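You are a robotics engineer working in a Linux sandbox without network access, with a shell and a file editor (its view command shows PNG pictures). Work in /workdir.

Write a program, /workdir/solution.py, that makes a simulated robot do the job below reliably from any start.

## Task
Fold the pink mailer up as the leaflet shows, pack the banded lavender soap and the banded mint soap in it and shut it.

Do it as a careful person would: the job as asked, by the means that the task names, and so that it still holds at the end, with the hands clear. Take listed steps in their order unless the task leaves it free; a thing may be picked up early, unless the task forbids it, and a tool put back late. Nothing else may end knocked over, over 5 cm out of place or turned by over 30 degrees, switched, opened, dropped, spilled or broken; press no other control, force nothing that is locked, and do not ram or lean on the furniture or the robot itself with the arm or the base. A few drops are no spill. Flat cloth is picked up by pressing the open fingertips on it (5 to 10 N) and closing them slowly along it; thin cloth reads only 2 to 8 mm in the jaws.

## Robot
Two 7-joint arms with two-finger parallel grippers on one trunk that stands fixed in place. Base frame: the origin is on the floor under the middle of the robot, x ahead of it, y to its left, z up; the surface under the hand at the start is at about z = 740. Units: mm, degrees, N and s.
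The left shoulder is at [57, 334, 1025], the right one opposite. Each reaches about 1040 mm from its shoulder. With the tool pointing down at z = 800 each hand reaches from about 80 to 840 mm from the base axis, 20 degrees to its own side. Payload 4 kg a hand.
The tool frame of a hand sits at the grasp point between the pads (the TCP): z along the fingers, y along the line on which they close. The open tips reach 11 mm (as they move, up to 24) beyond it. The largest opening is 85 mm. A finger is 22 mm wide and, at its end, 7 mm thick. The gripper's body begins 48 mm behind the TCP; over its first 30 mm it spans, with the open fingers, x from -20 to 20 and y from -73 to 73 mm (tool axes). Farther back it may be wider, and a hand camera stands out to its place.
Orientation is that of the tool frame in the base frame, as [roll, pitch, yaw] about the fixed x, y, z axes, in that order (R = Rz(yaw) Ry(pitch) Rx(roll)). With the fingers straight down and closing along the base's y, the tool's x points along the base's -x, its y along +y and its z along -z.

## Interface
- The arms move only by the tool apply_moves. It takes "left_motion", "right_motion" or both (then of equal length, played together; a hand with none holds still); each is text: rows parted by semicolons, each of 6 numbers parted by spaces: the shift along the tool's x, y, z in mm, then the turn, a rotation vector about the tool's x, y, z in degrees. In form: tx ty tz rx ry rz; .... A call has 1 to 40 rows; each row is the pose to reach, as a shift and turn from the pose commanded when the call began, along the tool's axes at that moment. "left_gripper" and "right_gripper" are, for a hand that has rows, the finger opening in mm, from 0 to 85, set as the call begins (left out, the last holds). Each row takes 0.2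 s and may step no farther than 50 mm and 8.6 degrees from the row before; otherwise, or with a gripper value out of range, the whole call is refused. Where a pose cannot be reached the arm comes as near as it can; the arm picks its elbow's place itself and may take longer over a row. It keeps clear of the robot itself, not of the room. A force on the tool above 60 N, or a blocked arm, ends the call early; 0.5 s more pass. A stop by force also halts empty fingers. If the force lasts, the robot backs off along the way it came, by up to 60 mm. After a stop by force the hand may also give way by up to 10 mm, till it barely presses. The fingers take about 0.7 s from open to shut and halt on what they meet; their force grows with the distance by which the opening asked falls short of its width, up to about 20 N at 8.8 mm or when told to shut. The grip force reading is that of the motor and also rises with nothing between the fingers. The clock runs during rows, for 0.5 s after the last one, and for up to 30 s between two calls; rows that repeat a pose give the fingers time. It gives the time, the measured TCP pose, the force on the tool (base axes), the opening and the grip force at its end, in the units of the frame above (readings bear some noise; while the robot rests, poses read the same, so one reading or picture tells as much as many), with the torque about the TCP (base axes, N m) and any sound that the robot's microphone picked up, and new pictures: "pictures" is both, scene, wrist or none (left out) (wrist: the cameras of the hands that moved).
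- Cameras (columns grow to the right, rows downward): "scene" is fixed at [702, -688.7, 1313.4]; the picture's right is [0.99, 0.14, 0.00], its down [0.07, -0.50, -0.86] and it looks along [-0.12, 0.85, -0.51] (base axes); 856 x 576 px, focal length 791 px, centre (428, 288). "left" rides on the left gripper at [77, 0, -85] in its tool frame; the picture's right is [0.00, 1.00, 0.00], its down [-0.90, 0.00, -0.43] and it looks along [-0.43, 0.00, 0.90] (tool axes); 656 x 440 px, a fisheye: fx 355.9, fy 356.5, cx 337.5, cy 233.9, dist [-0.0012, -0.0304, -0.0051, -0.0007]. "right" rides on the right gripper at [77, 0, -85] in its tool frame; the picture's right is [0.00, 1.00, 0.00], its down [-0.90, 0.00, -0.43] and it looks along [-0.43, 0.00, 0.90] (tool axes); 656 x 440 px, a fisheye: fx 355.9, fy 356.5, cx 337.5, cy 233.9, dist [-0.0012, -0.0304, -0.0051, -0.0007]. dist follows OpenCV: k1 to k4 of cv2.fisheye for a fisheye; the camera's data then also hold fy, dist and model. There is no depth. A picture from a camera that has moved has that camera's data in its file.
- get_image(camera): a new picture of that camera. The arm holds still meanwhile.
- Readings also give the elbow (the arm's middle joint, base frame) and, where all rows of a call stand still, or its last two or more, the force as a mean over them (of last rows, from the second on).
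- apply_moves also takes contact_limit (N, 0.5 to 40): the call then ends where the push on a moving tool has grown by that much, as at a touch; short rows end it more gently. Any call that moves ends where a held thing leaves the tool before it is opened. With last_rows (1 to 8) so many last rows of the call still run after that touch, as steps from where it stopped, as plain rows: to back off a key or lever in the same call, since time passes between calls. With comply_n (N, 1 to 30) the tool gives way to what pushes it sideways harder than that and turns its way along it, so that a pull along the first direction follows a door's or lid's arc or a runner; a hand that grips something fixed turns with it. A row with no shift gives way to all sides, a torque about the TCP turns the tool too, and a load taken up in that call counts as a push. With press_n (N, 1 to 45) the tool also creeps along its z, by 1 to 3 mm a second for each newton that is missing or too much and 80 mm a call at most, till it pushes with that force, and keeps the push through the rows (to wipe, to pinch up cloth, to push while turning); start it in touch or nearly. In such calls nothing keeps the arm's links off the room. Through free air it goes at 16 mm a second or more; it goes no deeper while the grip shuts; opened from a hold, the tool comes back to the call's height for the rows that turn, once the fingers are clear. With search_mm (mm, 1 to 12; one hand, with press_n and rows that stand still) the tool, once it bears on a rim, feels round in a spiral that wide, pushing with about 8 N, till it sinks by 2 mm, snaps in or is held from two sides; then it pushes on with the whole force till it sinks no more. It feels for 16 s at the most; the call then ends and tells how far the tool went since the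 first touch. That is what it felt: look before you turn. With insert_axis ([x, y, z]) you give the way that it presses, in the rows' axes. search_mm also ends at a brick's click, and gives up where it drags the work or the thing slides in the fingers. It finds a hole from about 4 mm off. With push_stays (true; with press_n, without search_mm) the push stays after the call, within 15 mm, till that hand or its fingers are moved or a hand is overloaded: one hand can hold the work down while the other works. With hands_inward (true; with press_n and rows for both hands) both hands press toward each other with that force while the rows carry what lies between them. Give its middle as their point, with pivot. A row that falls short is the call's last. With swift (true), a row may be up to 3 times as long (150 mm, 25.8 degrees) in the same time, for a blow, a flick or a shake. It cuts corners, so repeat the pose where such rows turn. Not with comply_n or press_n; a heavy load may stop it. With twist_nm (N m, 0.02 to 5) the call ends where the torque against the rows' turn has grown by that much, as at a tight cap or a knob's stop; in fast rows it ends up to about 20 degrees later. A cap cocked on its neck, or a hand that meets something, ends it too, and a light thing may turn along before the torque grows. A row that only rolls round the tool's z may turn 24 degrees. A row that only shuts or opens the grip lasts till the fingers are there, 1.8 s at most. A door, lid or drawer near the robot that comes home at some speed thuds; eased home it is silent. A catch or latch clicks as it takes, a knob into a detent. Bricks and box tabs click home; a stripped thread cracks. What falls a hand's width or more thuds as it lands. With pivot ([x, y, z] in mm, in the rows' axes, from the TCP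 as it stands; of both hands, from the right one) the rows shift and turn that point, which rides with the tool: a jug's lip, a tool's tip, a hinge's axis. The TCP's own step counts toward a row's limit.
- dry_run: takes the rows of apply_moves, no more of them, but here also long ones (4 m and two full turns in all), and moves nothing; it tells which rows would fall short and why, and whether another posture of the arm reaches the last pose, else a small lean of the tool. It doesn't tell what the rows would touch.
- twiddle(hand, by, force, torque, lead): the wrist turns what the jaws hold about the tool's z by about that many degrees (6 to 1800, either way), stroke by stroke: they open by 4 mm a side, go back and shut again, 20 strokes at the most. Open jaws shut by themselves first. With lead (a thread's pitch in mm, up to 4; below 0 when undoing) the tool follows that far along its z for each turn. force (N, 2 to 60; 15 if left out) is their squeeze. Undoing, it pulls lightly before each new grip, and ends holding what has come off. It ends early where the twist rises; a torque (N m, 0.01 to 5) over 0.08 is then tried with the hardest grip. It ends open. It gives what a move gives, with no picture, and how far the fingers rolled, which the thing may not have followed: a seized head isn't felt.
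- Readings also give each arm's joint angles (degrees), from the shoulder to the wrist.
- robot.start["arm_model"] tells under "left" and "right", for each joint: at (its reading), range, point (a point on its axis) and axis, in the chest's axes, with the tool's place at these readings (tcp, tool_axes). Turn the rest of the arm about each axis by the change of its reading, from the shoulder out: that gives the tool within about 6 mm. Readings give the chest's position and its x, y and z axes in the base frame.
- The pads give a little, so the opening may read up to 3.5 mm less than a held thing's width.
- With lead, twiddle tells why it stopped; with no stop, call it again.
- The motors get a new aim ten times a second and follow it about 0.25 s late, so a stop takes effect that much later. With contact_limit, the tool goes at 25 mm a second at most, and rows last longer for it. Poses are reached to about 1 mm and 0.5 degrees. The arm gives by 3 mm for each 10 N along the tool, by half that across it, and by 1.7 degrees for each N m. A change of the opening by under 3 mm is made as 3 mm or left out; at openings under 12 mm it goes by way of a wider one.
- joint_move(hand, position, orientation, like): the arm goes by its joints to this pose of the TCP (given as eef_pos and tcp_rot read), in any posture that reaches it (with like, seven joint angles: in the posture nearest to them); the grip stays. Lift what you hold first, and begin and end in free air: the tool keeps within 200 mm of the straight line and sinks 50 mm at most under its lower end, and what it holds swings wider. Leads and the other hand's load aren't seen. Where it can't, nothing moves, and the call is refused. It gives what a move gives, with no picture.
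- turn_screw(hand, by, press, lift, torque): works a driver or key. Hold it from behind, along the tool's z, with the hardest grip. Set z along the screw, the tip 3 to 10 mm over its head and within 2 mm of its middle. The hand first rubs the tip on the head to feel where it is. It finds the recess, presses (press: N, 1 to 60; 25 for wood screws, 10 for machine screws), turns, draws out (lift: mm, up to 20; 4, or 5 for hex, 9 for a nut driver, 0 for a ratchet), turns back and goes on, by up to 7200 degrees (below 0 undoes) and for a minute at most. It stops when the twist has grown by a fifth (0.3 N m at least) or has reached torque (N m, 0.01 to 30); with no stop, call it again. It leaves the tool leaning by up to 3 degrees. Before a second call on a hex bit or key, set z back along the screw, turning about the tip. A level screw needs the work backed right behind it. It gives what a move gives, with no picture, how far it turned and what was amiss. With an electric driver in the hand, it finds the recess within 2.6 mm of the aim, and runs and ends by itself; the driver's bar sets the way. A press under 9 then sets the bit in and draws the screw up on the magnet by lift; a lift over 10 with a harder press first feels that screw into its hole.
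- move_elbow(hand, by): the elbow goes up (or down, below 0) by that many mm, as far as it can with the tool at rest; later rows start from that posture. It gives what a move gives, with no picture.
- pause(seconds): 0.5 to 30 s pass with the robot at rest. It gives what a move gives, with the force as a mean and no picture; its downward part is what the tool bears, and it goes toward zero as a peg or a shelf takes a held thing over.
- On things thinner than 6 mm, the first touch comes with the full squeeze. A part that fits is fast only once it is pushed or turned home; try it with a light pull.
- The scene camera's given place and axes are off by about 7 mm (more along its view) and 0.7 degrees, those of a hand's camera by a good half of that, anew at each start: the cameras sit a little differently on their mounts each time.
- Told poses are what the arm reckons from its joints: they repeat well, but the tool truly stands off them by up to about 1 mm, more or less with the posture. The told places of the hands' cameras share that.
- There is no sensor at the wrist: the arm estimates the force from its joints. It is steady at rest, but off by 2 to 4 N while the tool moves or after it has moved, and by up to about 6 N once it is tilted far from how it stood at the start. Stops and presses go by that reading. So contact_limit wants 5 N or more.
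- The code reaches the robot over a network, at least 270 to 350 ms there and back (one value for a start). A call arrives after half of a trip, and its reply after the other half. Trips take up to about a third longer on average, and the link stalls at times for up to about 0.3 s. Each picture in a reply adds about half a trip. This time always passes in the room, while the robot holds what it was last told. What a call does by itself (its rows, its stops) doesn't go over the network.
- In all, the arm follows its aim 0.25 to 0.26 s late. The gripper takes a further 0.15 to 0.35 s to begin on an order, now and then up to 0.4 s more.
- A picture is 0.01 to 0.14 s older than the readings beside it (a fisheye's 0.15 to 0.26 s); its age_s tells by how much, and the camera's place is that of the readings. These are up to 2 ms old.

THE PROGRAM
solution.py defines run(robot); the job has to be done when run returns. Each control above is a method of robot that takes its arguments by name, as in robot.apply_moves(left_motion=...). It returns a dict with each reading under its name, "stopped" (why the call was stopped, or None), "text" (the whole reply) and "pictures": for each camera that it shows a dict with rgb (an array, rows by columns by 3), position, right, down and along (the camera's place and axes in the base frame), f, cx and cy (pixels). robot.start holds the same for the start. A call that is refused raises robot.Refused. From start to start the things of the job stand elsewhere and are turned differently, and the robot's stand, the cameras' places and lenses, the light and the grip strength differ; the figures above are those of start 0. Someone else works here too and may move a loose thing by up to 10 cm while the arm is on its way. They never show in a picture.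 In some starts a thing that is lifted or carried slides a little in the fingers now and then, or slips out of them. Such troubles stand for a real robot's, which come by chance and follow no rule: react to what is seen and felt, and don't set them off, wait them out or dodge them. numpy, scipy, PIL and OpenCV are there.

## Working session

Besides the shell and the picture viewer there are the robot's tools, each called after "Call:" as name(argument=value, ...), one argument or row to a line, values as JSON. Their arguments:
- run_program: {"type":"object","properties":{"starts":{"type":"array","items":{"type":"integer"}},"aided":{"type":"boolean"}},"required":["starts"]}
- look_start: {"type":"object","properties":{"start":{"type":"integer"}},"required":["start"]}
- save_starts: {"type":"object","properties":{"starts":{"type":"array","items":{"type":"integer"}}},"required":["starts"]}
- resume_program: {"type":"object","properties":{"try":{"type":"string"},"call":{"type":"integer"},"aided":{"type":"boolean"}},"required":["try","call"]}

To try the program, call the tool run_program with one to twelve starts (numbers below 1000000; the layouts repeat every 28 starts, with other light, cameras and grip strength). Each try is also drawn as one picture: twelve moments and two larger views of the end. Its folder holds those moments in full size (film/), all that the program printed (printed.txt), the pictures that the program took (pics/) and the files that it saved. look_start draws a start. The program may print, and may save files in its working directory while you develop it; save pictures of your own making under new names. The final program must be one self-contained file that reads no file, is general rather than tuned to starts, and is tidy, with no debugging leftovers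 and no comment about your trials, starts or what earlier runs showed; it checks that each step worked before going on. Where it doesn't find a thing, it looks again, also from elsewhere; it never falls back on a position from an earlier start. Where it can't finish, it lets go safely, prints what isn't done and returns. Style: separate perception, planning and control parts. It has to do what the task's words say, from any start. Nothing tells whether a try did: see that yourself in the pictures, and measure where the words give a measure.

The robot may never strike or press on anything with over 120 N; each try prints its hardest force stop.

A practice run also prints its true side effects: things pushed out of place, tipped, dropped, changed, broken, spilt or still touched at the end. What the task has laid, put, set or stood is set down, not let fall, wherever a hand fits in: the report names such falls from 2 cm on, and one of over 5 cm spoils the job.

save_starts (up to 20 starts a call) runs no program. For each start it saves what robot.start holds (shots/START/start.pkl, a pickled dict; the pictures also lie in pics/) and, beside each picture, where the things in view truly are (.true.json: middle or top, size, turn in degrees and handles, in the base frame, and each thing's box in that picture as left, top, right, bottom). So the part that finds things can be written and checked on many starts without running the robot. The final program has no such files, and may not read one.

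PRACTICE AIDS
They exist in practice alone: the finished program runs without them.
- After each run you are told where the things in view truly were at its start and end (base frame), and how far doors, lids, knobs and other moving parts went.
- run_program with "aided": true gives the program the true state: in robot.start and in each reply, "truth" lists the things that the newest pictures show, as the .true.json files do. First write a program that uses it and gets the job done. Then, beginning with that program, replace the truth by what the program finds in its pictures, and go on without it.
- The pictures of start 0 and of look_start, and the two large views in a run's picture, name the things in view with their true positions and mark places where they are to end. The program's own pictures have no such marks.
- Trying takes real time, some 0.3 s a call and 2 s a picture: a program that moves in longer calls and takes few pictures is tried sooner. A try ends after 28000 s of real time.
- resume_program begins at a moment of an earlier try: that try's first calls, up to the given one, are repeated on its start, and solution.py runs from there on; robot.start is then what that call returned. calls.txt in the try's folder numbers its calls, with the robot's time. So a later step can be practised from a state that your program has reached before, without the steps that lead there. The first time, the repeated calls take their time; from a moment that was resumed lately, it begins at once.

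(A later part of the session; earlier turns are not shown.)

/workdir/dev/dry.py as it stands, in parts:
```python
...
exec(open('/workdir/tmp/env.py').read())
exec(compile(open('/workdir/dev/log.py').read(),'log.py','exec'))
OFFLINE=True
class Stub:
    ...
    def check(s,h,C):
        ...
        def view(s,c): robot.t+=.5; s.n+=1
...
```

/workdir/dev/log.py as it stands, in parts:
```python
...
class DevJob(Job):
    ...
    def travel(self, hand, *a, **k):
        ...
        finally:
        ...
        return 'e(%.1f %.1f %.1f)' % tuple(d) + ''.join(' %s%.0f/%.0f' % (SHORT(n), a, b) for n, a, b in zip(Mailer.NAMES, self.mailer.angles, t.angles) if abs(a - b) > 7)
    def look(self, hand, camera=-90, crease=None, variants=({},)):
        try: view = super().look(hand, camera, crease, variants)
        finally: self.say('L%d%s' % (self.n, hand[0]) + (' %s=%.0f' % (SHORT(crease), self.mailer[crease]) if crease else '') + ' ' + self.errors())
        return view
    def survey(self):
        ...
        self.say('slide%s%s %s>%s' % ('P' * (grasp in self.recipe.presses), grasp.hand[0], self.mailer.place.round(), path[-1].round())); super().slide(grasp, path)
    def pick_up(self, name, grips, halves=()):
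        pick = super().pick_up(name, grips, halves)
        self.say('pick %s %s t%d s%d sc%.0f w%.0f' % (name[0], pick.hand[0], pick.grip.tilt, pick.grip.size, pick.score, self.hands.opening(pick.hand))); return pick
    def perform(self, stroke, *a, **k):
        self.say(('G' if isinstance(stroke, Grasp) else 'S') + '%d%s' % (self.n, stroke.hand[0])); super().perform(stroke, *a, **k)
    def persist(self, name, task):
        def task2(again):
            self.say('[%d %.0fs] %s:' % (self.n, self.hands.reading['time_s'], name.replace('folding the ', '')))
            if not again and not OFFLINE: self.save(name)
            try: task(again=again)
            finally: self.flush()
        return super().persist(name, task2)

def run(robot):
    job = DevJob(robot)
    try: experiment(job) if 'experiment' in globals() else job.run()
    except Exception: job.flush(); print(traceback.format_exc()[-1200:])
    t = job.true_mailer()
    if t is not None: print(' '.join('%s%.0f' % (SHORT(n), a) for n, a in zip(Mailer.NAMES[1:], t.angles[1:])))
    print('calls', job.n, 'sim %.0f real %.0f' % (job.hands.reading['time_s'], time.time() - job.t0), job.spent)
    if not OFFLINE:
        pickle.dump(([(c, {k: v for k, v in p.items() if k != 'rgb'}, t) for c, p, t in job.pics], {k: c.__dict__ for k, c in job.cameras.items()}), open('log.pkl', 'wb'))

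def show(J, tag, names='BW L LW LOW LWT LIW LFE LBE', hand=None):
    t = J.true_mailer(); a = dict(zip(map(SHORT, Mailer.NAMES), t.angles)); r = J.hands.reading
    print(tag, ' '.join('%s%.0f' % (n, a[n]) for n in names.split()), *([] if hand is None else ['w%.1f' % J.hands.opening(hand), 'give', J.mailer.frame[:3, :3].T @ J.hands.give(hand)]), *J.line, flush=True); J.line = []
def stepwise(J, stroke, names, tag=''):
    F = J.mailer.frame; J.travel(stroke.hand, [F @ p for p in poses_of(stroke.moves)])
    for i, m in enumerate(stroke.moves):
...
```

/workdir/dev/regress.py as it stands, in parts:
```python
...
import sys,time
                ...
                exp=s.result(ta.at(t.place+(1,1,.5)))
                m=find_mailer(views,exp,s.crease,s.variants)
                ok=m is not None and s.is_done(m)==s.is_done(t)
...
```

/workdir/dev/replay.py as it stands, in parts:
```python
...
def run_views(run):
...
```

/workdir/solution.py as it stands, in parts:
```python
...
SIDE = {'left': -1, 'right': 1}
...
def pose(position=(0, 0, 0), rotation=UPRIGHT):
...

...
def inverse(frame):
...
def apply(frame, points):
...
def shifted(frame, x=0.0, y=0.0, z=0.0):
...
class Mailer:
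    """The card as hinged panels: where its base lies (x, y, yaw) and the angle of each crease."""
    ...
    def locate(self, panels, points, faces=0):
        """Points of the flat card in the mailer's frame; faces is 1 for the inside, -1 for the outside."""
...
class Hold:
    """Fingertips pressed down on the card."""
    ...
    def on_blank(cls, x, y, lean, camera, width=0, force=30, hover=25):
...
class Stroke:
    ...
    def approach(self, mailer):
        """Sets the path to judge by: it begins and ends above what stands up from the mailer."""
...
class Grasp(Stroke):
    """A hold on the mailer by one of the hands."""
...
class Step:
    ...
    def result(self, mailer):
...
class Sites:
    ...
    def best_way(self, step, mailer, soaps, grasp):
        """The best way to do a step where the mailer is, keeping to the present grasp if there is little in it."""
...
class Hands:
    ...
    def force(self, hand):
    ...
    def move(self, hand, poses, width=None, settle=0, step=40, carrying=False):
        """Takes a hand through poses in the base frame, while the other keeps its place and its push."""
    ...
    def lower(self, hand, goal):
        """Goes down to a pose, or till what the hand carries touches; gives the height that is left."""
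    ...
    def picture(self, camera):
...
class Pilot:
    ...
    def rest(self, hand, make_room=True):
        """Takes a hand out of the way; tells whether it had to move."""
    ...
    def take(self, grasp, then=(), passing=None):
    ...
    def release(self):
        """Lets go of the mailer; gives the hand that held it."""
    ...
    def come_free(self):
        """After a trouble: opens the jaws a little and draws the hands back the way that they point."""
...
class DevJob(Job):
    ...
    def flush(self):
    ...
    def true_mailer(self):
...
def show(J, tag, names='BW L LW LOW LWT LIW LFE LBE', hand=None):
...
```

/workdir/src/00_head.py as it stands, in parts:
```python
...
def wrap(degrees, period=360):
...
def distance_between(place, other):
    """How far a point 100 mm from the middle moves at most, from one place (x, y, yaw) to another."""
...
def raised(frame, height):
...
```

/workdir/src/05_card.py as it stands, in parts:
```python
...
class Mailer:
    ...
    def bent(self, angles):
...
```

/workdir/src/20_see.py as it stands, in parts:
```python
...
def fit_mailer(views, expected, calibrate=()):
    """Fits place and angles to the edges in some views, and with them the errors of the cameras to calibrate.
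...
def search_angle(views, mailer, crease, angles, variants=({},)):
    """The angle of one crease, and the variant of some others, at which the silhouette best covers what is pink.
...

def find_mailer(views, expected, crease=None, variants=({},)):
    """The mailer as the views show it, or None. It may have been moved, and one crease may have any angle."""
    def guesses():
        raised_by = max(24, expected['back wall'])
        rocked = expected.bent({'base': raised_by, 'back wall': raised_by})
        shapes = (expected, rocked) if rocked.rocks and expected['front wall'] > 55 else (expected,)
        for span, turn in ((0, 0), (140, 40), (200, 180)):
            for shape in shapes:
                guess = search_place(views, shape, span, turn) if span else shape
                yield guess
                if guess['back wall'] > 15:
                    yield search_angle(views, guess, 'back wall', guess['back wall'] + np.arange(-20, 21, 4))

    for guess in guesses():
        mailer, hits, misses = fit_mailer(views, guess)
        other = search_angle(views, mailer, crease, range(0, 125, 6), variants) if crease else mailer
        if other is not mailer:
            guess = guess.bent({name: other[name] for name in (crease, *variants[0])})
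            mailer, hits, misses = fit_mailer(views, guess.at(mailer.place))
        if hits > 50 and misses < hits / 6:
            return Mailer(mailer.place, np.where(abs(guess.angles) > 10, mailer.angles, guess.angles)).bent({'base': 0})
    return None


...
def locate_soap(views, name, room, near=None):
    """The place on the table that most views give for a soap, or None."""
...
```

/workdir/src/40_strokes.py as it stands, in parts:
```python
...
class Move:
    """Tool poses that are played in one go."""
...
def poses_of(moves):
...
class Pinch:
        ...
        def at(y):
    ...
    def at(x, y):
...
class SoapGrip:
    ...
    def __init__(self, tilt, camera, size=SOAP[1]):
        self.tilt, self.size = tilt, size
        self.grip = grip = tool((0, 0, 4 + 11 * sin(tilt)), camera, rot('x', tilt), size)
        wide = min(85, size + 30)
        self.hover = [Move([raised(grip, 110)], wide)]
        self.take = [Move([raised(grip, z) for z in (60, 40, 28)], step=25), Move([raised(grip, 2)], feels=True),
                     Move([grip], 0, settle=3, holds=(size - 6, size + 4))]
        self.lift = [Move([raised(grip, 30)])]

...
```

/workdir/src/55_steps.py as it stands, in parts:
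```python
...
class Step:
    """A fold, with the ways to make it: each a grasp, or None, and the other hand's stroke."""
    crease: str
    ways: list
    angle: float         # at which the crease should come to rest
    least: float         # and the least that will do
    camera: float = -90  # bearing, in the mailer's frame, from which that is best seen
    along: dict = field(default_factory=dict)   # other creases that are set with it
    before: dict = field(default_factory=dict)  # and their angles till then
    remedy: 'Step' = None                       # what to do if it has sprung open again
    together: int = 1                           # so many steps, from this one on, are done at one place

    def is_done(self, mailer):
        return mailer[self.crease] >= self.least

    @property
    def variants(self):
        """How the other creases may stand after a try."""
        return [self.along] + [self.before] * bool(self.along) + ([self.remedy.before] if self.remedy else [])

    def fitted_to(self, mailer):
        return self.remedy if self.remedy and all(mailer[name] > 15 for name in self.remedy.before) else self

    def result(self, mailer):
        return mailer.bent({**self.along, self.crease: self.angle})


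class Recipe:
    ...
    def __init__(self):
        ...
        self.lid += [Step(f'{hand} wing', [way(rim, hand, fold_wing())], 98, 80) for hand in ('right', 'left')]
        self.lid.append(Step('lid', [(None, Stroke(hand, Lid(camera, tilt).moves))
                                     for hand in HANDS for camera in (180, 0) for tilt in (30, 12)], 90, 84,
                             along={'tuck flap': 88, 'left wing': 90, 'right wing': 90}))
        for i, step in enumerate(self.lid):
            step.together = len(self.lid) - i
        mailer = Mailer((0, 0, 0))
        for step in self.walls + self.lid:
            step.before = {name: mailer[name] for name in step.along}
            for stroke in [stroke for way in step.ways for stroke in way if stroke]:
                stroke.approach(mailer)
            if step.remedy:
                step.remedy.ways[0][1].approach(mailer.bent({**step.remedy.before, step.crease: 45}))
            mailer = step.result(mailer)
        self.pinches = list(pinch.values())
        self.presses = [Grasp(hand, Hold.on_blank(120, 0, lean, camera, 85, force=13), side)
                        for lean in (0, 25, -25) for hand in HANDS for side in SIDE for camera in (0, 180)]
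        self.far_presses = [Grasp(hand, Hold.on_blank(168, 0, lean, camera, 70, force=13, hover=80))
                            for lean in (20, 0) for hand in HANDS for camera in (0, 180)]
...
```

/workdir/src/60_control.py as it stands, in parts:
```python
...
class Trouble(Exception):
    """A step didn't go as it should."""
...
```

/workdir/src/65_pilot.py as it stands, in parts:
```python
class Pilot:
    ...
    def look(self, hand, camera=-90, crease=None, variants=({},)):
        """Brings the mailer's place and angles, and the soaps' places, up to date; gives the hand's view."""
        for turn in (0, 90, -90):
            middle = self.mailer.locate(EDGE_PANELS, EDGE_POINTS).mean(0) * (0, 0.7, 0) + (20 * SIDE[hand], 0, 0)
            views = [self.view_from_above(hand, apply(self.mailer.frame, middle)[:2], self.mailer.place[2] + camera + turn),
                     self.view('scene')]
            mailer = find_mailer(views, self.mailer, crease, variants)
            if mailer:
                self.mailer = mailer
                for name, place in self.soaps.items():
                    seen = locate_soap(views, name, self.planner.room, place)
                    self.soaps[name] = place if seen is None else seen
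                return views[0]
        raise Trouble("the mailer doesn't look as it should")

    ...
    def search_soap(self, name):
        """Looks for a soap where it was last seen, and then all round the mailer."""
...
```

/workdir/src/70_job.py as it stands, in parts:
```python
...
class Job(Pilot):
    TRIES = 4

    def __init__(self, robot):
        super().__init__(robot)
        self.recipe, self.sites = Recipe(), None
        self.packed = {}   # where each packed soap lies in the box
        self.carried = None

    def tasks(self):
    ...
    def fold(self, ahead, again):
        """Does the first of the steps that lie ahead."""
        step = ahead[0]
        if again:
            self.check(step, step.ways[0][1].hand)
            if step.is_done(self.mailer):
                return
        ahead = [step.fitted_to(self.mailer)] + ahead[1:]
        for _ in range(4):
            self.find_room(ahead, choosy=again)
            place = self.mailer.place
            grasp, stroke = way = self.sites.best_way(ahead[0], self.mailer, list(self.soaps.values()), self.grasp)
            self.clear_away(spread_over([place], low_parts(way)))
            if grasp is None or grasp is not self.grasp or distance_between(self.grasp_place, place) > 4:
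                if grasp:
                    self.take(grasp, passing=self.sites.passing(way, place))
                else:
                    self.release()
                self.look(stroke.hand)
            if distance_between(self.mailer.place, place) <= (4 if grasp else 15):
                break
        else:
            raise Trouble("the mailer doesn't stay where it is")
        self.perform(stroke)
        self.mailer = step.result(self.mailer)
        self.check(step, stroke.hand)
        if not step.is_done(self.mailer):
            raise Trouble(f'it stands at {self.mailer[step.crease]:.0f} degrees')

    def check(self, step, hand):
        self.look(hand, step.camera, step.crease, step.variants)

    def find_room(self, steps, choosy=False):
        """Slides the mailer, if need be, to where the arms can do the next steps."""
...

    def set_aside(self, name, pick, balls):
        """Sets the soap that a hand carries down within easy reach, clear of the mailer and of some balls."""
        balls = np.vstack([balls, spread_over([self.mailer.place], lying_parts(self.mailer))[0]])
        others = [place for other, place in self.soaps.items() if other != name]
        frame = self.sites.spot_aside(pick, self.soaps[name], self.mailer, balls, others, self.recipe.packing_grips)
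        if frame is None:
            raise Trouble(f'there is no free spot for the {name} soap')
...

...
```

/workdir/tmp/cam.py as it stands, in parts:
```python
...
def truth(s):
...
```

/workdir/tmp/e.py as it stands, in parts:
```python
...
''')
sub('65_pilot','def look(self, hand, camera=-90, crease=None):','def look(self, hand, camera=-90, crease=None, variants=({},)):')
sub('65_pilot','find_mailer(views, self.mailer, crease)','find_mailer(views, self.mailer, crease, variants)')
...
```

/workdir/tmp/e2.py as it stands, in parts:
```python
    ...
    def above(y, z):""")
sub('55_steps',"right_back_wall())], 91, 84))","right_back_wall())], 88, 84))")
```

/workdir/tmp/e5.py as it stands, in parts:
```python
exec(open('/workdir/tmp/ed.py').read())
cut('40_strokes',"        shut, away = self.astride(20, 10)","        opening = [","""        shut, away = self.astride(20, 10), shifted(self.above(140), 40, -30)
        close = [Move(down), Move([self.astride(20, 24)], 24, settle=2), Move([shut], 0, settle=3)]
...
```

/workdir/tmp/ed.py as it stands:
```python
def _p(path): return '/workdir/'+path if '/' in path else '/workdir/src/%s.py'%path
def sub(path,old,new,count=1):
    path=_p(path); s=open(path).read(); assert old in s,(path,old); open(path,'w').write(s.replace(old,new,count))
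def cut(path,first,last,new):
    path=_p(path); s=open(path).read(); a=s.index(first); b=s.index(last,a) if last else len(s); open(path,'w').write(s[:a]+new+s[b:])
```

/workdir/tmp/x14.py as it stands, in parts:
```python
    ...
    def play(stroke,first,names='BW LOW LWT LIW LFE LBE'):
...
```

```bash
cd /workdir && python - <<'EOF'
exec(open('tmp/ed.py').read())
# the check of a step gets the step itself
sub('20_see','''def find_mailer(views, expected, crease=None, variants=({},)):
    """The mailer as the views show it, or None. It may have been moved, and one crease may have any angle."""''',
'''def find_mailer(views, expected, step=None):
    """The mailer as the views show it, or None. It may have been moved, and a step's crease may have any angle."""''')
sub('20_see','''        other = search_angle(views, mailer, crease, range(0, 125, 6), variants) if crease else mailer
        if other is not mailer:
            guess = guess.bent({name: other[name] for name in (crease, *variants[0])})
''','''        other = search_angle(views, mailer, step.crease, range(step.lowest, 125, 6), step.variants) if step else mailer
        if other is not mailer:
            guess = guess.bent({name: other[name] for name in (step.crease, *step.along)})
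''')
sub('55_steps','''    together: int = 1                           # so many steps, from this one on, are done at one place
''','''    together: int = 1                           # so many steps, from this one on, are done at one place
    lowest: int = 0                             # the crease's angle if nothing has come of the step
''')
sub('55_steps','''            step.before = {name: mailer[name] for name in step.along}
''','''            step.before = {name: mailer[name] for name in step.along}
            step.lowest = min(0, int(mailer[step.crease]))
''')
sub('65_pilot','''    def look(self, hand, camera=-90, crease=None, variants=({},)):
        """Brings the mailer's place and angles, and the soaps' places, up to date; gives the hand's view."""
        for turn in (0, 90, -90):
''','''    def look(self, hand, step=None):
        """Brings the mailer and the soaps up to date, with an eye to how a step came out; gives the hand's view."""
        camera = step.camera if step else -90
        for turn in (0, 90, -90):
''')
sub('65_pilot','find_mailer(views, self.mailer, crease, variants)','find_mailer(views, self.mailer, step)')
sub('70_job','self.check(step, step.ways[0][1].hand)','self.look(step.ways[0][1].hand, step)')
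sub('70_job','self.check(step, stroke.hand)','self.look(stroke.hand, step)')
sub('70_job','''    def check(self, step, hand):
        self.look(hand, step.camera, step.crease, step.variants)

''','')
sub('dev/log.py','''    def look(self, hand, camera=-90, crease=None, variants=({},)):
        try: view = super().look(hand, camera, crease, variants)
''','''    def look(self, hand, step=None):
        crease = step and step.crease
        try: view = super().look(hand, step)
''')
sub('dev/regress.py','find_mailer(views,exp,s.crease,s.variants)','find_mailer(views,exp,s)')
# soap: a second look from low down
sub('40_strokes','''        self.hover = [Move([raised(grip, 110)], wide)]
        self.take = [Move([raised(grip, z) for z in (60, 40, 28)], step=25), Move([raised(grip, 2)], feels=True),
                     Move([grip], 0, settle=3, holds=(size - 6, size + 4))]
''','''        self.hover = [Move([raised(grip, 110)], wide), Move([raised(grip, z) for z in (60, 40, 28)], step=25)]
        self.take = [Move([raised(grip, 26)]), Move([raised(grip, -3)], feels=True),
                     Move([grip], 0, settle=3, holds=(size - 6, size + 4))]
''')
cut('70_job','    def pick_up(self','    def set_aside','''    def pick_up(self, name, grips, halves=()):
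        """Goes down to a soap, looking at it again on the way, and takes it."""
        for _ in range(4):
            pick = self.sites.pick(self.soaps[name], grips, self.mailer, halves)
            if pick.score < 0:
                raise Trouble(f'the {name} soap is out of reach')
            hand, grip, pick.name = pick.hand, pick.grip, name
            self.travel(hand, [grip.frame(self.soaps[name], pick.turn) @ p for p in poses_of(grip.hover + grip.take)])
            if all(self.still_lies_there(pick, move) for move in grip.hover):
                frame = grip.frame(self.soaps[name], pick.turn)
                self.hands.play(hand, grip.take, frame)
                self.carried = pick
                self.hands.play(hand, grip.lift, frame, carrying=True)
                return pick
        raise Trouble(f"the {name} soap doesn't stay where it is")

    def still_lies_there(self, pick, move):
        """Makes a move toward a soap and brings its place up to date; tells whether that has hardly changed."""
        expected = self.soaps[pick.name]
        self.hands.play(pick.hand, [move], pick.grip.frame(expected, pick.turn))
        seen = locate_soap([self.view(pick.hand)], pick.name, self.planner.room, expected)
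        if seen is None:
            self.search_soap(pick.name)
            return False
        self.soaps[pick.name] = np.r_[seen[:2], expected[2] + wrap(seen[2] - expected[2], 180)]
        return distance_between(self.soaps[pick.name], expected) < 14

''')
sub('70_job','TRIES = 4','TRIES = 5')
EOF
grep -n "hover\|\.take\|look(" src/*.py dev/dry.py | grep -v "^src/40"; cat src/57_sites.py; cat dev/dry.py
```

```text
src/55_steps.py:117:        self.far_presses = [Grasp(hand, Hold.on_blank(168, 0, lean, camera, 70, force=13, hover=80))
src/57_sites.py:159:                    score = min(limits[half], self.soap_score(hand, [frame @ p for p in poses_of(grip.hover + grip.take)], mailer))
src/57_sites.py:174:        poses = poses_of(pick.grip.hover + pick.grip.take)
src/65_pilot.py:80:    def look(self, hand, step=None):
src/70_job.py:65:            self.look(step.ways[0][1].hand, step)
src/70_job.py:76:                    self.take(grasp, passing=self.sites.passing(way, place))
src/70_job.py:79:                self.look(stroke.hand)
src/70_job.py:86:        self.look(stroke.hand, step)
src/70_job.py:106:            self.take(grasp, [on_table(*place) @ grasp.grip for place in path] + list(on_table(*path[-1]) @ grasp.path[::-1]))
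src/70_job.py:107:            self.look(OTHER[grasp.hand])
src/70_job.py:111:                self.look(OTHER[grasp.hand] if can_pinch else self.release())
src/70_job.py:148:        view = self.look(hand)
src/70_job.py:162:            self.travel(hand, [grip.frame(self.soaps[name], pick.turn) @ p for p in poses_of(grip.hover + grip.take)])
src/70_job.py:163:            if all(self.still_lies_there(pick, move) for move in grip.hover):
src/70_job.py:165:                self.hands.play(hand, grip.take, frame)


class Sites:
    """Finds places on the table at which both arms can do some steps, and ways to slide the mailer there."""

    GOOD, FAIR = 14.0, 8.0
    GRID = np.stack(np.meshgrid(np.arange(340, 661, 20), np.arange(-600, 601, 30), np.arange(-140, -29, 10)), -1).reshape(-1, 3)
    BASE = np.array([(x * HALF_WIDTH, y * HALF_DEPTH, 0) for x in (-1, 1) for y in (-1, 1)])

    def __init__(self, planner):
        self.planner, self.room = planner, planner.room
        self.known = {}
        self.soap_cost = 2  # of a soap that has to be moved out of the way; grows when there is no room for it

    def support(self, points, places):
        return self.room.lookup(self.room.to_edge, placed(places, points)).min(-1)

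    def around(self, mailer, places):
        """Room between the mailer's panels and the things on the table."""
        points = placed(places, mailer.locate(EDGE_PANELS[::4], EDGE_POINTS[::4])) + (0, 0, TABLE_Z)
        return self.room.lookup(self.room.space, points).min(-1)

    def judge(self, way, places):
        """For each place, the score of a way to fold and the joints along its stroke."""
        (grasp, stroke), planner = way, self.planner
        frames, each = np.array([on_table(*place) for place in places])[:, None], np.arange(len(places))
        limits, others = np.inf, None
        if grasp:
            courses, scores = planner.work_scores(grasp.hand, frames @ grasp.path)
            balls = planner.arms[grasp.hand].balls(courses[:, :, -1])
            apart = np.linalg.norm(balls - planner.arms[stroke.hand].shoulder, axis=-1).mean(-1)
            best = (np.minimum(scores, self.GOOD) + apart / 30).argmax(1)
            limits, others = np.minimum(scores[each, best], self.support(grasp.feet, places)), balls[each, best, None, None]
        courses, scores = planner.work_scores(stroke.hand, frames @ stroke.path, others=others, hands_too=False)
        return np.minimum(limits, scores.max(1)), courses[each, scores.argmax(1)]

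    def way_scores(self, way, places, soaps):
        known = self.known.setdefault(way, {})
        new = [place for place in map(tuple, places) if place not in known]
        if new:
            known.update(zip(new, self.judge(way, new)[0]))
        return np.array([known[place] for place in map(tuple, places)]), soaps_met(soaps, spread_over(places, low_parts(way)))

    def passing(self, way, place):
        """The balls of the arm that folds, along its stroke."""
        return self.planner.arms[way[1].hand].balls(self.judge(way, [place])[1][0])

    def best_way(self, step, mailer, soaps, grasp):
        """The best way to do a step where the mailer is, keeping to the present grasp if there is little in it."""
        def merit(way):
            (score,), (met,) = self.way_scores(way, [mailer.place], soaps)
            return min(score, self.GOOD + 4) - 2 * self.soap_cost * met.sum() + 3 * (way[0] is grasp)

        return max(step.ways, key=merit)

    def slide(self, mailer, goal, soaps):
        """A way to the goal that keeps the mailer on the table and off the things on it, and the soaps that it meets."""
        middle = mailer.locate(EDGE_PANELS, EDGE_POINTS).mean(0, keepdims=True)
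        ends = placed([mailer.place, goal], middle)[:, 0, :2]
        turn = wrap(goal[2] - mailer.place[2])
        share = np.linspace(0, 1, 4 + int(max(abs(turn) / 8, np.linalg.norm(ends[1] - ends[0]) / 20)))
        bulges = [(0, 0)] + [(size * cos(a), size * sin(a)) for size in (40, 90) for a in range(0, 360, 45)]
        paths, costs = [], []
        for total in [turn] + [turn - 360 * np.sign(turn)] * int(abs(turn) > 120):
            for timing in (share, np.clip(2 * share - 1, 0, 1), np.clip(2 * share, 0, 1)):
                for bulge in bulges:
                    line = ends[0] + np.outer(share, ends[1] - ends[0]) + np.outer(sin(180 * share), bulge)
                    yaws = mailer.place[2] + total * timing
                    paths.append(np.c_[placed(np.c_[line, yaws], -middle)[:, 0, :2], yaws])
                    costs.append(np.linalg.norm(bulge) / 100 + 0.3 * (timing is not share) + abs(total) / 200)
        paths = np.array(paths)
        places, shape = paths.reshape(-1, 3), paths.shape[:2]
        around, under = self.around(mailer, places).reshape(shape), self.support(self.BASE, places).reshape(shape)
        free = (around.min(1) >= min(30, around[0, 0])) & (under.min(1) >= min(0, under[0, 0] - 10))
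        met = soaps_met(soaps, spread_over(places, lying_parts(mailer)), margin=4).reshape(*shape, -1)[:, 1:].any(1)
        best = np.where(free, np.array(costs) + 2 * self.soap_cost * met.sum(1), np.inf).argmin()
        return (paths[best], met[best]) if free[best] else (None, None)

    def step_scores(self, steps, places, soaps, floors):
        """The worst of the steps' scores for each place, and the soaps met; places are given up under their floors."""
        scores, met = np.full(len(places), self.GOOD), np.zeros((len(places), len(soaps)), bool)
        for step in steps:
            alive = np.flatnonzero(scores > floors)
            if not len(alive):
                break
            way_scores, way_met = map(np.array, zip(*(self.way_scores(way, places[alive], soaps) for way in step.ways)))
            best = (np.minimum(way_scores, self.GOOD) - self.soap_cost * way_met.sum(-1)).argmax(0), np.arange(len(alive))
            scores[alive] = np.minimum(scores[alive], way_scores[best])
            met[alive] |= way_met[best]
        return scores, met

    def choose(self, mailer, steps, soaps, least):
        """The way to the best place for some steps, which is a single place if it is best to stay, or None."""
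        places = np.vstack([mailer.place, self.GRID[self.support(self.BASE, self.GRID) > -10]])
        change = places - mailer.place
        costs = 2.5 + np.linalg.norm(change[:, :2], axis=1) / 100 + abs(wrap(change[:, 2])) / 60
        around = self.around(mailer, places) - 20
        costs[0], around[0] = 0, np.inf
        limits = np.minimum(self.GOOD, np.minimum(self.support(self.BASE, places) / 2 + 6, around))
        order = np.array([i for i in np.argsort(costs - limits) if limits[i] > least], int)
        best, best_merit = None, -np.inf
        for batch in np.split(order, np.arange(60, len(order), 60)):
            batch = batch[limits[batch] - costs[batch] > best_merit]
            scores, met = self.step_scores(steps, places[batch], soaps, np.maximum(least, best_merit + costs[batch]))
            merits = np.minimum(scores, limits[batch]) - costs[batch] - self.soap_cost * met.sum(1)
            merits[scores <= least] = -np.inf
            for i in np.argsort(-merits):
                if merits[i] <= best_merit:
                    break
                path, swept = self.slide(mailer, places[batch[i]], soaps) if batch[i] else (places[:1], met[i])
                merit = -np.inf if path is None else merits[i] - self.soap_cost * (swept & ~met[i]).sum()
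                if merit > best_merit:
                    best, best_merit = path, merit
        return best

    def next_place(self, mailer, steps, soaps, enough):
        """Stays if the first few steps score enough here; else gives the way to where as many as possible can be done."""
        here, together = mailer.place[None], steps[0].together
        score = self.step_scores(steps[:together], here, soaps, -np.inf)[0][0]
        faces_robot = abs(wrap(mailer.place[2] + 90)) < 75
        if faces_robot and min(score, self.support(self.BASE, here)[0] / 2 + 8) > enough:
            return here
        for count, least in [(n, self.FAIR) for n in range(len(steps), together - 1, -1)] + [(together, 4), (together, 0)]:
            path = self.choose(mailer, steps[:count], soaps, least)
            if path is not None:
                return path if distance_between(path[-1], mailer.place) > 15 else here
        return here

    def grasp_to_slide(self, grasps, path):
        """The grasp that takes the mailer farthest along a way, and that part of the way."""
        for share in (1, 0.7, 0.4):
            part = path[:max(2, round(share * len(path)))]
            frames = np.array([on_table(*place) for place in part])

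            def merit(grasp):
                poses = np.concatenate([frames[0] @ grasp.path, frames @ grasp.grip, frames[-1] @ grasp.path[::-1]])
                return min(self.planner.work_scores(grasp.hand, poses[None])[1].max(), self.support(grasp.feet, part).min())

            merits = np.minimum([merit(grasp) for grasp in grasps], self.GOOD + 6) - np.arange(len(grasps)) / len(grasps)
            if merits.max() > 8:
                break
        return grasps[merits.argmax()], part

    def soap_score(self, hand, poses, mailer):
        path = key_poses([raised(poses[0], 20)] + poses)
        return min(self.GOOD, self.planner.work_scores(hand, path[None], box=keep_out(mailer))[1].max())

    def pick(self, soap, grips, mailer, halves=()):
        """The best hand, grip and frame to take a soap by, with its score and, of some halves of the box, the one to lay it in."""
        choices = []
        for hand in HANDS:
            for rank, grip in enumerate(grips):
                laid = {half: grip.in_box(half, mailer.frame) for half in halves}
                limits = {half: self.planner.work_scores(hand, np.array([[raised(p, 200), raised(p, 100), p]]))[1].max()
                          for half, p in laid.items()} or {None: self.GOOD}
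                half = max(limits, key=lambda half: min(limits[half], self.GOOD) + (half != hand))
                for turn in (0, 180):
                    frame = grip.frame(soap, turn)
                    score = min(limits[half], self.soap_score(hand, [frame @ p for p in poses_of(grip.hover + grip.take)], mailer))
                    choices.append((score - rank * 0.8, Pick(hand, grip, turn, half, score)))
        return max(choices, key=lambda choice: choice[0])[1]

    def spot_aside(self, pick, soap, mailer, balls, other_soaps, next_grips):
        """A frame in which a soap can be set down out of the way of some balls, and taken up again, or None."""
        shoulder = self.planner.arms[pick.hand].shoulder[:2]
        spots = np.stack(np.meshgrid(np.arange(200, 800, 20.0), np.arange(-1000, 1000, 20.0)), -1).reshape(-1, 2)
        reach = np.linalg.norm(spots - shoulder, axis=1)
        room = np.minimum(self.room.lookup(self.room.to_edge, spots) + 15, self.room.lookup(self.room.to_things, spots))
        spots, room, reach = (a[(reach > 300) & (reach < 720) & (room > 50)] for a in (spots, room, reach))
        balls = np.vstack([balls] + [(x, y, 0, 55) for x, y, _ in other_soaps])
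        gaps = np.array([(np.linalg.norm(balls[:, :2] - spot, axis=1) - balls[:, 3]).min() for spot in spots])
        costs = (np.linalg.norm(spots - soap[:2], axis=1) / 4 + np.maximum(reach, 620) / 2
                 - np.minimum(gaps, 130) - 2 * np.minimum(room, 80))
        poses = poses_of(pick.grip.hover + pick.grip.take)
        for least in (self.FAIR, 3):
            for i in [i for i in np.argsort(costs) if gaps[i] > 55][:60]:
                for turn in (0, 45, -45):
                    frame = on_table(*spots[i], bearing(spots[i] - shoulder) - 90 + turn)
                    if (self.soap_score(pick.hand, [frame @ p for p in poses], mailer) > least
                            and self.pick(pick.grip.soap_place(frame), next_grips, mailer).score > least + 3):
                        return frame
        self.soap_cost += 6
        return None


@dataclass
class Pick:
    hand: str
    grip: SoapGrip
    turn: float
    half: str
    score: float
    name: str = None


def first_stage(path):
    """As much of a way as the flat blank follows pressed fingertips, which creep on it, before it needs a new look."""
    change = path - path[0]
    near = (np.linalg.norm(change[:, :2], axis=1) < 190) & (abs(change[:, 2]) < 62)
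    return path[:max(2, np.argmin(np.r_[near, False]))]


def with_wobble(path, point):
    """Adds small circles where a way mostly turns about the pressed point: only a sliding blank turns along."""
    travel = np.linalg.norm(np.diff(placed(path, point[None])[:, 0], axis=0), axis=1)
    result = [path[0]]
    for first, last, length in zip(path, path[1:], travel):
        radius = 5 * (length < 1.5 * abs(last[2] - first[2]))
        for share in np.linspace(0, 1, 6)[1:] if radius else [1]:
            result.append(first + (last - first) * share + radius * np.array([cos(360 * share) - 1, sin(360 * share), 0]))
    return np.array(result)


def low_parts(way):
    return np.vstack([stroke.low for stroke in way if stroke])


def lying_parts(mailer):
    """Points (as balls) of the panels that are low enough to push a soap."""
    points = mailer.locate(EDGE_PANELS[::2], EDGE_POINTS[::2])
    return np.pad(points[points[:, 2] < 25], ((0, 0), (0, 1)))


def spread_over(places, balls):
    """Balls of the mailer's frame for each of some places."""
    return np.dstack([placed(places, balls[:, :3]), np.tile(balls[:, 3], (len(places), 1))])


def soaps_met(soaps, balls, margin=8):
    """For each set of balls, which of the soaps it comes near."""
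    met = np.zeros((len(balls), len(soaps)), bool)
    half = np.array([SOAP[1], SOAP[0], 2 * SOAP[2]]) / 2
    for i, (x, y, yaw) in enumerate(soaps if balls.size else ()):
        met[:, i] = box_clearance(balls[..., :3], balls[..., 3], pose((x, y, 0), rot('z', yaw)), -half, half) < margin
    return met
"""Whole job, kinematics only. usage: dry.py [-v] start..."""
import os,re; os.environ['OMP_NUM_THREADS']=os.environ['OPENBLAS_NUM_THREADS']='1'
exec(open('/workdir/tmp/env.py').read())
exec(compile(open('/workdir/dev/log.py').read(),'log.py','exec'))
OFFLINE=True
class Stub:
    class Refused(Exception): pass
    def __init__(s,S):
        s.A={h:Arm(S,h) for h in HANDS}; s.q={h:np.array(S[h+'_joint angles']) for h in HANDS}; s.cmd={h:s.A[h].forward(s.q[h][None])[0][0] for h in HANDS}
        s.t=0; s.w={h:85 for h in HANDS}; s.start={**S,**s.reply()}; s.job=None; s.seen={}
    def reply(s,text=''):
        o={'time_s':s.t,'stopped':None,'text':text}
        for h in HANDS: o.update({h+'_eef_pos':s.cmd[h][:3,3],h+'_tcp_rot':roll_pitch_yaw(s.cmd[h][:3,:3]),h+'_joint angles':s.q[h].copy(),h+'_grip_width':s.w[h],h+'_force':[0,0,0]})
        return o
    def check(s,h,C):
        A=s.A[h]; B=A.balls(C); O=s.A[OTHER[h]].balls(s.q[OTHER[h]]); J=s.job
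        lim=np.minimum(C-A.low,A.high-C).min(0); j=lim.argmin()
        for k,v,th in (('j%d'%(j+1),lim[j],6),('mg',A.margin(C).min(),3),('arms',arm_clearance(B,O,not J.holds(OTHER[h])).min(),5),('room',J.planner.room.clearance(B,RADII).min(),0),('trunk',trunk_clearance(B).min(),5)):
            if v<th: J.say('!%d%s:%s=%.0f'%(J.n,h[0],k,v)); J.bad.append(v)
    def apply_moves(s,contact_limit=None,**kw):
        text=''
        for h in HANDS:
            if kw.get(h+'_motion'):
                v=np.array([r.split() for r in kw[h+'_motion'].split(';')],float); rows=np.array([s.cmd[h]@pose(r[:3],from_rotvec(r[3:])) for r in v])
                (C,),(sh,)=s.A[h].follow(s.q[h][None],rows[None]); s.q[h]=C[-1]; s.cmd[h]=rows[-1]; s.check(h,C)
                if sh>3: s.job.say('!short%.0f'%sh); s.job.bad.append(-sh)
        s.t+=len(rows)*.2+.85; return s.reply(text)
    def joint_move(s,hand,position,orientation,like):
        like=np.array(like); s.t+=abs(like-s.q[hand]).max()/20+1.3; s.check(hand,np.linspace(s.q[hand],like,20)); s.q[hand]=like; s.cmd[hand]=pose(position,rot('xyz',orientation)); return s.reply()
    def pause(s,seconds): s.t+=seconds+.3; return s.reply()
play0=Hands.play
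Hands.play=lambda s,h,moves,F,carrying=False: play0(s,h,[replace(m,holds=None,push=0) for m in moves],F,carrying)
def dry(st,seed=0):
    S,T,R,m,soaps=setup(st); t=T['pink mailer']; robot=Stub(start(st)); rng=np.random.default_rng(seed+st); g=globals()
    class J(DevJob):
        bad=[]; kick=np.zeros(3); slides=0
        def survey(s): s.mailer=Mailer((*t['centre'][:2],t['yaw'])); s.planner.room=R; s.soaps=dict(zip(SOAPS,soaps)); s.laid={}
        def view(s,c): robot.t+=.5; s.n+=1
        def perform(s,stroke,*a,**k):
            super().perform(stroke,*a,**k)
            if not isinstance(stroke,Grasp) and s.mailer['right back ear']<10: s.kick=rng.normal(0,1,3)*(2,2,3)
        def slide(s,grasp,path):
            s.slides+=1; p0=s.mailer.place; super().slide(grasp,path)
            if grasp in s.recipe.presses:
                g=grasp.grip[None,:3,3]; a,b=placed([p0,path[-1]],g)[:,0,:2]; yaw=p0[2]+0.5*(path[-1][2]-p0[2])
                s.kick=np.r_[placed([[*(a+0.68*(b-a)),yaw]],-g)[0,0,:2],yaw]-s.mailer.place; s.kick[2]=wrap(s.kick[2])
        def put_down(s,pick,laid,o):
            super().put_down(pick,laid,o)
            if np.linalg.norm(laid[:2,3]-s.mailer.place[:2])<70: s.laid[pick.name]=np.array([40*SIDE[pick.half],0])
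        def say(s,text):
            if '-v' in sys.argv or text[0] in '!' or text.startswith(('rt','slide','pick')): super().say(text)
        def flush(s):
            if '-v' in sys.argv: super().flush()
    job=robot.job=J(robot)
    def fm(views,expected,*a,**k):
        m=expected.at(expected.place+job.kick); job.kick=np.zeros(3); return m
    g['find_mailer']=fm; g['locate_soap']=lambda v,name,room,near=None: near if near is not None else dict(zip(SOAPS,soaps))[name]
    g['soap_in_box']=lambda v,name,m: job.laid.get(name)
    t0=time.time()
    import io,contextlib; out=io.StringIO()
    with contextlib.redirect_stdout(sys.stdout if '-v' in sys.argv else out):
        try: job.run()
        except Exception: print(traceback.format_exc()[-900:])
    text=out.getvalue().replace('The mailer is folded, packed and shut.\n','ok').replace('\n',' / ')
    print('== %d %s sim %.0f cpu %.0f jm %s: %s %s'%(st,m.place.round(),robot.t,time.time()-t0,job.spent.get('joint_move'),re.sub(r' sc14| w85| s50|(?<=pick)( )','',' '.join(job.line)).replace('pickl l t8 ','').replace('pickm r t8 ','').replace('slide','').replace('. ',' ').replace('.]',']').replace('[ ','[').replace('  ',' '),text),flush=True)
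if __name__=='__main__':
    for st in [a for a in sys.argv[1:] if a[0]!='-']: dry(int(st))
```

```bash
cd /workdir && cat > tmp/x16.py <<'EOF'
def experiment(J):
    H=J.hands; step=J.recipe.walls[2]
    J.release(); J.look('left'); J.flush()
    def edge(side):
        t=J.true_mailer(); p=t.locate(np.array([Mailer.NAMES.index('tuck flap')]),np.array([[71.5*side,250.]]))[0]
        q=apply(inverse(J.mailer.frame),apply(t.frame,p)); return 'x%.1f z%.1f'%(q[0]*side-71.5,q[2]-1.5)
    g0,stroke=J.sites.best_way(step,J.mailer,[],None); hand=stroke.hand; o=g0.hand; side=SIDE[hand]*(1 if SIDE['right']>0 else -1)
    for w,y in ((0,8),(36,6)):
        g=Grasp(o,Hold.on_blank(-10,y,30,0,width=w,force=34,hover=80)); g.approach(J.mailer)
        for dx in (0,1.5,-1.5,0):
            try:
                if J.grasp is not g or distance_between(J.grasp_place,J.mailer.place)>4: J.take(g)
                J.look(hand); F=J.mailer.frame@pose((dx*side,0,0)); out=[edge(side)]
                J.travel(hand,[F@p for p in poses_of(stroke.moves)])
                for m in stroke.moves[:3]:
                    H.play(hand,[m],F); H.picture('scene'); out.append(edge(side)+' F%s'%(F[:3,:3].T@H.force(hand)).round())
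                p=stroke.moves[2].poses[-1]
                H.move(hand,[F@shifted(p,25*side),F@shifted(p,25*side,0,60)]); H.picture('scene'); out.append(edge(side))
                print('w',w,'dx',dx,' | '.join(out),*J.line,flush=True); J.line=[]
            except Trouble as t: print(t); J.come_free()
    J.rest(hand)
    try:
        J.look(hand); F=J.mailer.frame; J.travel(hand,[F@p for p in poses_of(stroke.moves)])
        for m in stroke.moves:
            H.play(hand,[m],F); H.picture('scene'); show(J,'full','FW BW L TF',o); print((F[:3,:3].T@H.force(o)).round())
    except Trouble as t: print(t); J.come_free()
    J.mailer=step.result(J.mailer); J.look(hand,step); J.release(); J.flush()
    for name,grips in (('mint',J.recipe.packing_grips),('lavender',J.recipe.fetching_grips[2:3]+J.recipe.fetching_grips[5:6])):
        for grip in grips:
            pick=J.sites.pick(J.soaps[name],[grip],J.mailer); pick.name=name
            if pick.score<3: print('skip',name,grip.tilt); continue
            J.travel(pick.hand,[grip.frame(J.soaps[name],pick.turn)@p for p in poses_of(grip.hover+grip.take)])
            for mv in grip.hover:
                ok=J.still_lies_there(pick,mv); t=J.truth['banded %s soap'%name]; p=J.soaps[name]
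                print(name,grip.tilt,grip.size,ok,np.r_[p[:2]-t['centre'][:2],wrap(p[2]+90-t['yaw'],180)],flush=True)
            fr=grip.frame(J.soaps[name],pick.turn); H.play(pick.hand,grip.take[:1],fr); print('left %.1f'%H.lower(pick.hand,fr@grip.take[1].poses[0]),*J.line); J.line=[]
            H.move(pick.hand,[fr@grip.hover[0].poses[0]])
EOF
grep -n "^SIDE" src/*.py; ./mk runs/078_start345/state_079.pkl tmp/x16.py && python -c "import ast;ast.parse(open('solution.py').read())"
```

```text
src/00_head.py:21:SIDE = {'left': -1, 'right': 1}
```

Call:
resume_program(
  try="078_start345",
  call=79,
  aided=true,
)

```text
start 345: the program ran to its end; ended at 509 s after 174 calls; force stops 1, the hardest at 60 N; side effects: none; picture: runs/079_start345/film.png
truly, at the start (base frame, mm): pink mailer middle [356.0, -108.0, 741.0], turned -92.0 degrees; banded lavender soap middle [453.0, 244.0, 749.0], turned -52.0 degrees; pink mailer inside top [360.0, -108.0, 743.0], turned -92.0 degrees; banded mint soap middle [593.0, -259.0, 749.0], turned 95.0 degrees; short mould wall middle [490.0, -387.0, 761.0], turned 180.0 degrees; long mould wall middle [435.0, -443.0, 761.0], turned 180.0 degrees; pink mailer right lid wing middle [525.0, -214.0, 741.0], turned to 0.0 degrees (shut 90.0, open 0.0); pink mailer left lid wing middle [531.0, -13.0, 741.0], turned to 0.0 degrees (shut 90.0, open 0.0); long mould wall middle [435.0, -495.0, 761.0], turned 180.0 degrees; pink mailer right back ear middle [438.0, -220.0, 741.0], turned to 0.0 degrees (shut 90.0, open 0.0); pink mailer left back ear middle [445.0, -2.0, 741.0], turned to 0.0 degrees (shut 90.0, open 0.0); pink mailer left inner wall middle [362.0, 84.0, 741.0], turned to 0.0 degrees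 (shut 90.0, open 0.0); leaflet middle [761.0, 16.0, 873.0], turned -92.0 degrees; pink mailer left wall top middle [361.0, 48.0, 741.0], turned to 0.0 degrees (shut 90.0, open 0.0); pink mailer right inner wall middle [350.0, -300.0, 741.0], turned to 0.0 degrees (shut 90.0, open 0.0); short mould wall middle [315.0, -387.0, 761.0], turned 180.0 degrees
truly, at the end (base frame, mm): pink mailer middle [389.0, -8.0, 741.0], turned -82.0 degrees; banded lavender soap middle [399.0, 260.0, 749.0], turned 169.0 degrees; pink mailer inside top [393.0, -8.0, 743.0], turned -82.0 degrees; banded mint soap middle [593.0, -259.0, 749.0], turned 95.0 degrees; pink mailer left inner wall middle [362.0, 182.0, 742.0], turned to -0.0 degrees (shut 90.0, open 0.0); pink mailer left wall top middle [367.0, 147.0, 742.0], turned to -0.0 degrees (shut 90.0, open 0.0); pink mailer left outer wall middle [372.0, 112.0, 742.0], turned to 0.2 degrees (shut 90.0, open 0.0); pink mailer left back ear middle [458.0, 112.0, 742.0], turned to 0.0 degrees (shut 90.0, open 0.0); pink mailer left front ear middle [311.0, 90.0, 772.0], turned to -10.2 degrees (shut 90.0, open 0.0); pink mailer left lid wing middle [544.0, 116.0, 742.0], turned to 0.1 degrees (shut 90.0, open 0.0); pink mailer back wall middle [474.0, 4.0, 741.0], turned to 0.0 degrees (shut 90.0, open 0.0); pink mailer front wall middle [331.0, -16.0, 773.0], turned to 81.7 degrees (shut 90.0, open 0.0); pink mailer lid middle [558.0, 16.0, 742.0], turned to 0.3 degrees (shut 90.0, open 0.0); pink mailer tuck flap middle [639.0, 27.0, 742.0], turned to -0.8 degrees (shut 90.0, open 0.0); long mould wall middle [435.0, -443.0, 761.0], turned 180.0 degrees; long mould wall middle [435.0, -495.0, 761.0], turned 180.0 degrees
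truly, parts that move: pink mailer right lid wing turns from 90 (shut) to 0 (open) degrees: 0 at the start, 0 to 0.1 on the way, 0 at the end; pink mailer left lid wing turns from 90 (shut) to 0 (open) degrees: 0 at the start, 0 to 0.1 on the way, 0.1 at the end; pink mailer right back ear turns from 90 (shut) to 0 (open) degrees: 0 at the start, 0 to 0.2 on the way, 0.2 at the end; pink mailer left back ear turns from 90 (shut) to 0 (open) degrees: 0 at the start, 0 to 0 on the way, 0 at the end; pink mailer left inner wall turns from 90 (shut) to 0 (open) degrees: 0 at the start, 0 to 0 on the way, -0 at the end; pink mailer left wall top turns from 90 (shut) to 0 (open) degrees: 0 at the start, 0 to 0 on the way, -0 at the end; pink mailer right inner wall turns from 90 (shut) to 0 (open) degrees: 0 at the start, -0.1 to 0 on the way, -0.1 at the end; pink mailer right wall top turns from 90 (shut) to 0 (open) degrees: 0 at the start, 0 to 0.1 on the way, -0 at the end
L86l e(-2.3 1.7 -0.5)
w 0 dx 0 x-0.2 z0.0 | x-0.2 z0.0 F[0. 1. 0.] | x-0.2 z0.0 F[-6. -1.  1.] | x-0.2 z0.6 F[-3.  3. -2.] | x-0.2 z0.6 G86r H[-3 -6 31]>[-2 -2 34]/15x1 L93l e(-2.3 2.0 -0.5)
w 0 dx 1.5 x1.4 z0.6 | x1.4 z0.2 F[ 1. -1. -1.] | x1.4 z0.0 F[-5.  0.  2.] | x-3.0 z0.8 F[-3.  4. -1.] | x-3.0 z0.8 L106l e(-2.1 2.2 -0.8)
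w 0 dx -1.5 x-2.2 z0.8 | x-2.2 z0.8 F[ 1.  1. -1.] | x-2.4 z0.2 F[-6.  1.  2.] | x-2.4 z0.1 F[-3.  4. -1.] | x-6.8 z0.1 L119l e(-2.2 2.4 -0.0)
w 0 dx 0 x-2.8 z0.1 | x-2.8 z0.1 F[3. 2. 0.] | x-2.8 z0.1 F[-4.  0. -0.] | x-2.8 z0.9 F[-2.  3. -1.] | x-2.8 z0.5 L132l e(-2.3 2.2 0.1)
w 36 dx 0 x-0.3 z0.2 | x-0.3 z0.2 F[ 2. -1. -1.] | x-0.3 z0.0 F[-5.  0.  1.] | x-4.6 z0.2 F[-4.  3.  1.] | x-4.6 z0.3 G142r H[-2 -4 29]>[-2 -3 33]/15x1 L150l e(-2.4 2.3 -0.5)
w 36 dx 1.5 x-2.8 z0.3 | x-3.0 z0.3 F[1. 1. 1.] | x-3.0 z0.0 F[-4.  1.  0.] | x-3.0 z0.5 F[-3.  3. -0.] | x-3.0 z0.3 L163l e(-2.3 2.6 0.1)
w 36 dx -1.5 x-1.7 z0.3 | x-1.7 z0.3 F[ 0. -0. -0.] | x-1.7 z-0.0 F[-6. -1.  2.] | x-1.7 z3.4 F[-4.  5. -2.] | x-1.7 z0.2 L176l e(-2.4 1.9 -0.2)
w 36 dx 0 x0.0 z0.2 | x0.0 z0.2 F[ 1. -1.  1.] | x0.0 z0.1 F[-6. -1. -0.] | x0.0 z0.1 F[-3.  3. -1.] | x-4.4 z0.1 L189l e(-2.2 2.2 -0.5)
full FW82 BW0 L0 TF-0 w37.6 give [-1.2  2.  15.2] L204l e(-1.8 2.3 -0.9)
[ 2. -3. 33.]
full FW82 BW0 L-0 TF-0 w37.6 give [-1.2  2.  15.2]
[ 2. -3. 33.]
full FW82 BW0 L0 TF-0 w37.6 give [-1.   2.  15.2]
[ 3. -4. 33.]
stopped in row 8 (right hand): the force on the tool passed its limit at 60 N (the readings are from after the stop); the commanded pose is now the measured one
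STOP[212] stopped in row 8 (right hand): the force on the tool passed its limit  L219l BW=1 e(-2.0 1.4 -0.3)
mint 8 50.0 True [-0.5  0.8  0.9]
mint 8 50.0 True [-0.4  1.6 -0.2]
left 0.2
mint 29 50.0 True [-0.1 -1.4  1.6]
mint 29 50.0 True [-0.9 -1.5 -0.6]
left -0.2
lavender 35 50.0 True [2.  1.7 1.5]
lavender 35 50.0 True [1.7 1.9 1.3]
left 0.5
lavender 20 78.0 True [ 1.4  0.4 -0.6]
lavender 20 78.0 True [0.8 1.  0.6]
left -0.3
FW82 BW0 L0 TF-1 LOW0 LWT-0 LIW-0 LFE-10 LBE0 LW0 ROW1 RWT-0 RIW-0 RFE-10 RBE0 RW0
calls 253 sim 509 real 388 {'apply_moves': [96, 236], 'joint_move': [13, 74]}
```

```bash
cd /workdir && cat > tmp/p6.py <<'EOF'
exec(open('/workdir/dev/replay.py').read())
import sys
run=sys.argv[1]; V=run_views(run); ks=sorted(V); d=glob.glob('/workdir/runs/%s*'%run)[0]
kind={int(os.path.basename(f)[:3]):f.split('_')[-1][:-4] for f in glob.glob(d+'/pics/*.png')}
m=None; line=''
for k in ks[:-8]:
    t=V[k][1]
    if kind[k]!='scene': print(line); line='%d:'%k; ref=None; continue
    if m is None: m=t
    m,h,mi=fit_mailer([V[k][0]()],t.at(m.place))
    if ref is None: ref=m
    p=apply(inverse(ref.frame),apply(m.frame,(-71.5,250,0))); line+=' %d(%.1f|%d)'%(k,p[0]+71.5,h)
print(line)
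EOF
python tmp/p6.py 079; ls runs/079_start345/film | head -20
```

```text
110: 111(-0.0|161)
117: 118(0.0|180) 121(0.0|184) 123(0.4|174) 125(1.5|168) 127(1.4|179)
130: 131(0.0|179) 134(-0.0|179) 136(0.1|173) 138(0.9|172) 140(0.9|181)
143: 144(0.0|181) 147(-0.1|181) 149(0.9|175) 151(4.2|165) 153(4.0|180)
156: 157(0.0|180) 160(0.1|180) 162(0.8|173) 164(2.9|168) 166(2.9|177)
174: 175(0.0|181) 178(0.0|182) 180(0.1|175) 182(2.1|167) 184(2.0|179)
187: 188(0.0|177) 191(-0.0|179) 193(0.1|173) 195(1.4|169) 197(1.3|178)
200: 201(0.0|181) 204(-0.1|179) 206(1.1|174) 208(1.8|157) 210(1.6|179)
213: 214(-0.0|177) 217(-0.2|177) 219(0.1|174) 221(2.1|168) 223(2.0|182)
228: 229(0.0|183) 232(0.1|183) 234(0.3|179) 236(2.1|172)
243: 244(-0.0|178)
00_0s.png
01_71s.png
02_169s.png
03_244s.png
04_271s.png
05_333s.png
06_348s.png
07_374s.png
08_388s.png
09_401s.png
10_465s.png
11_509s.png
```

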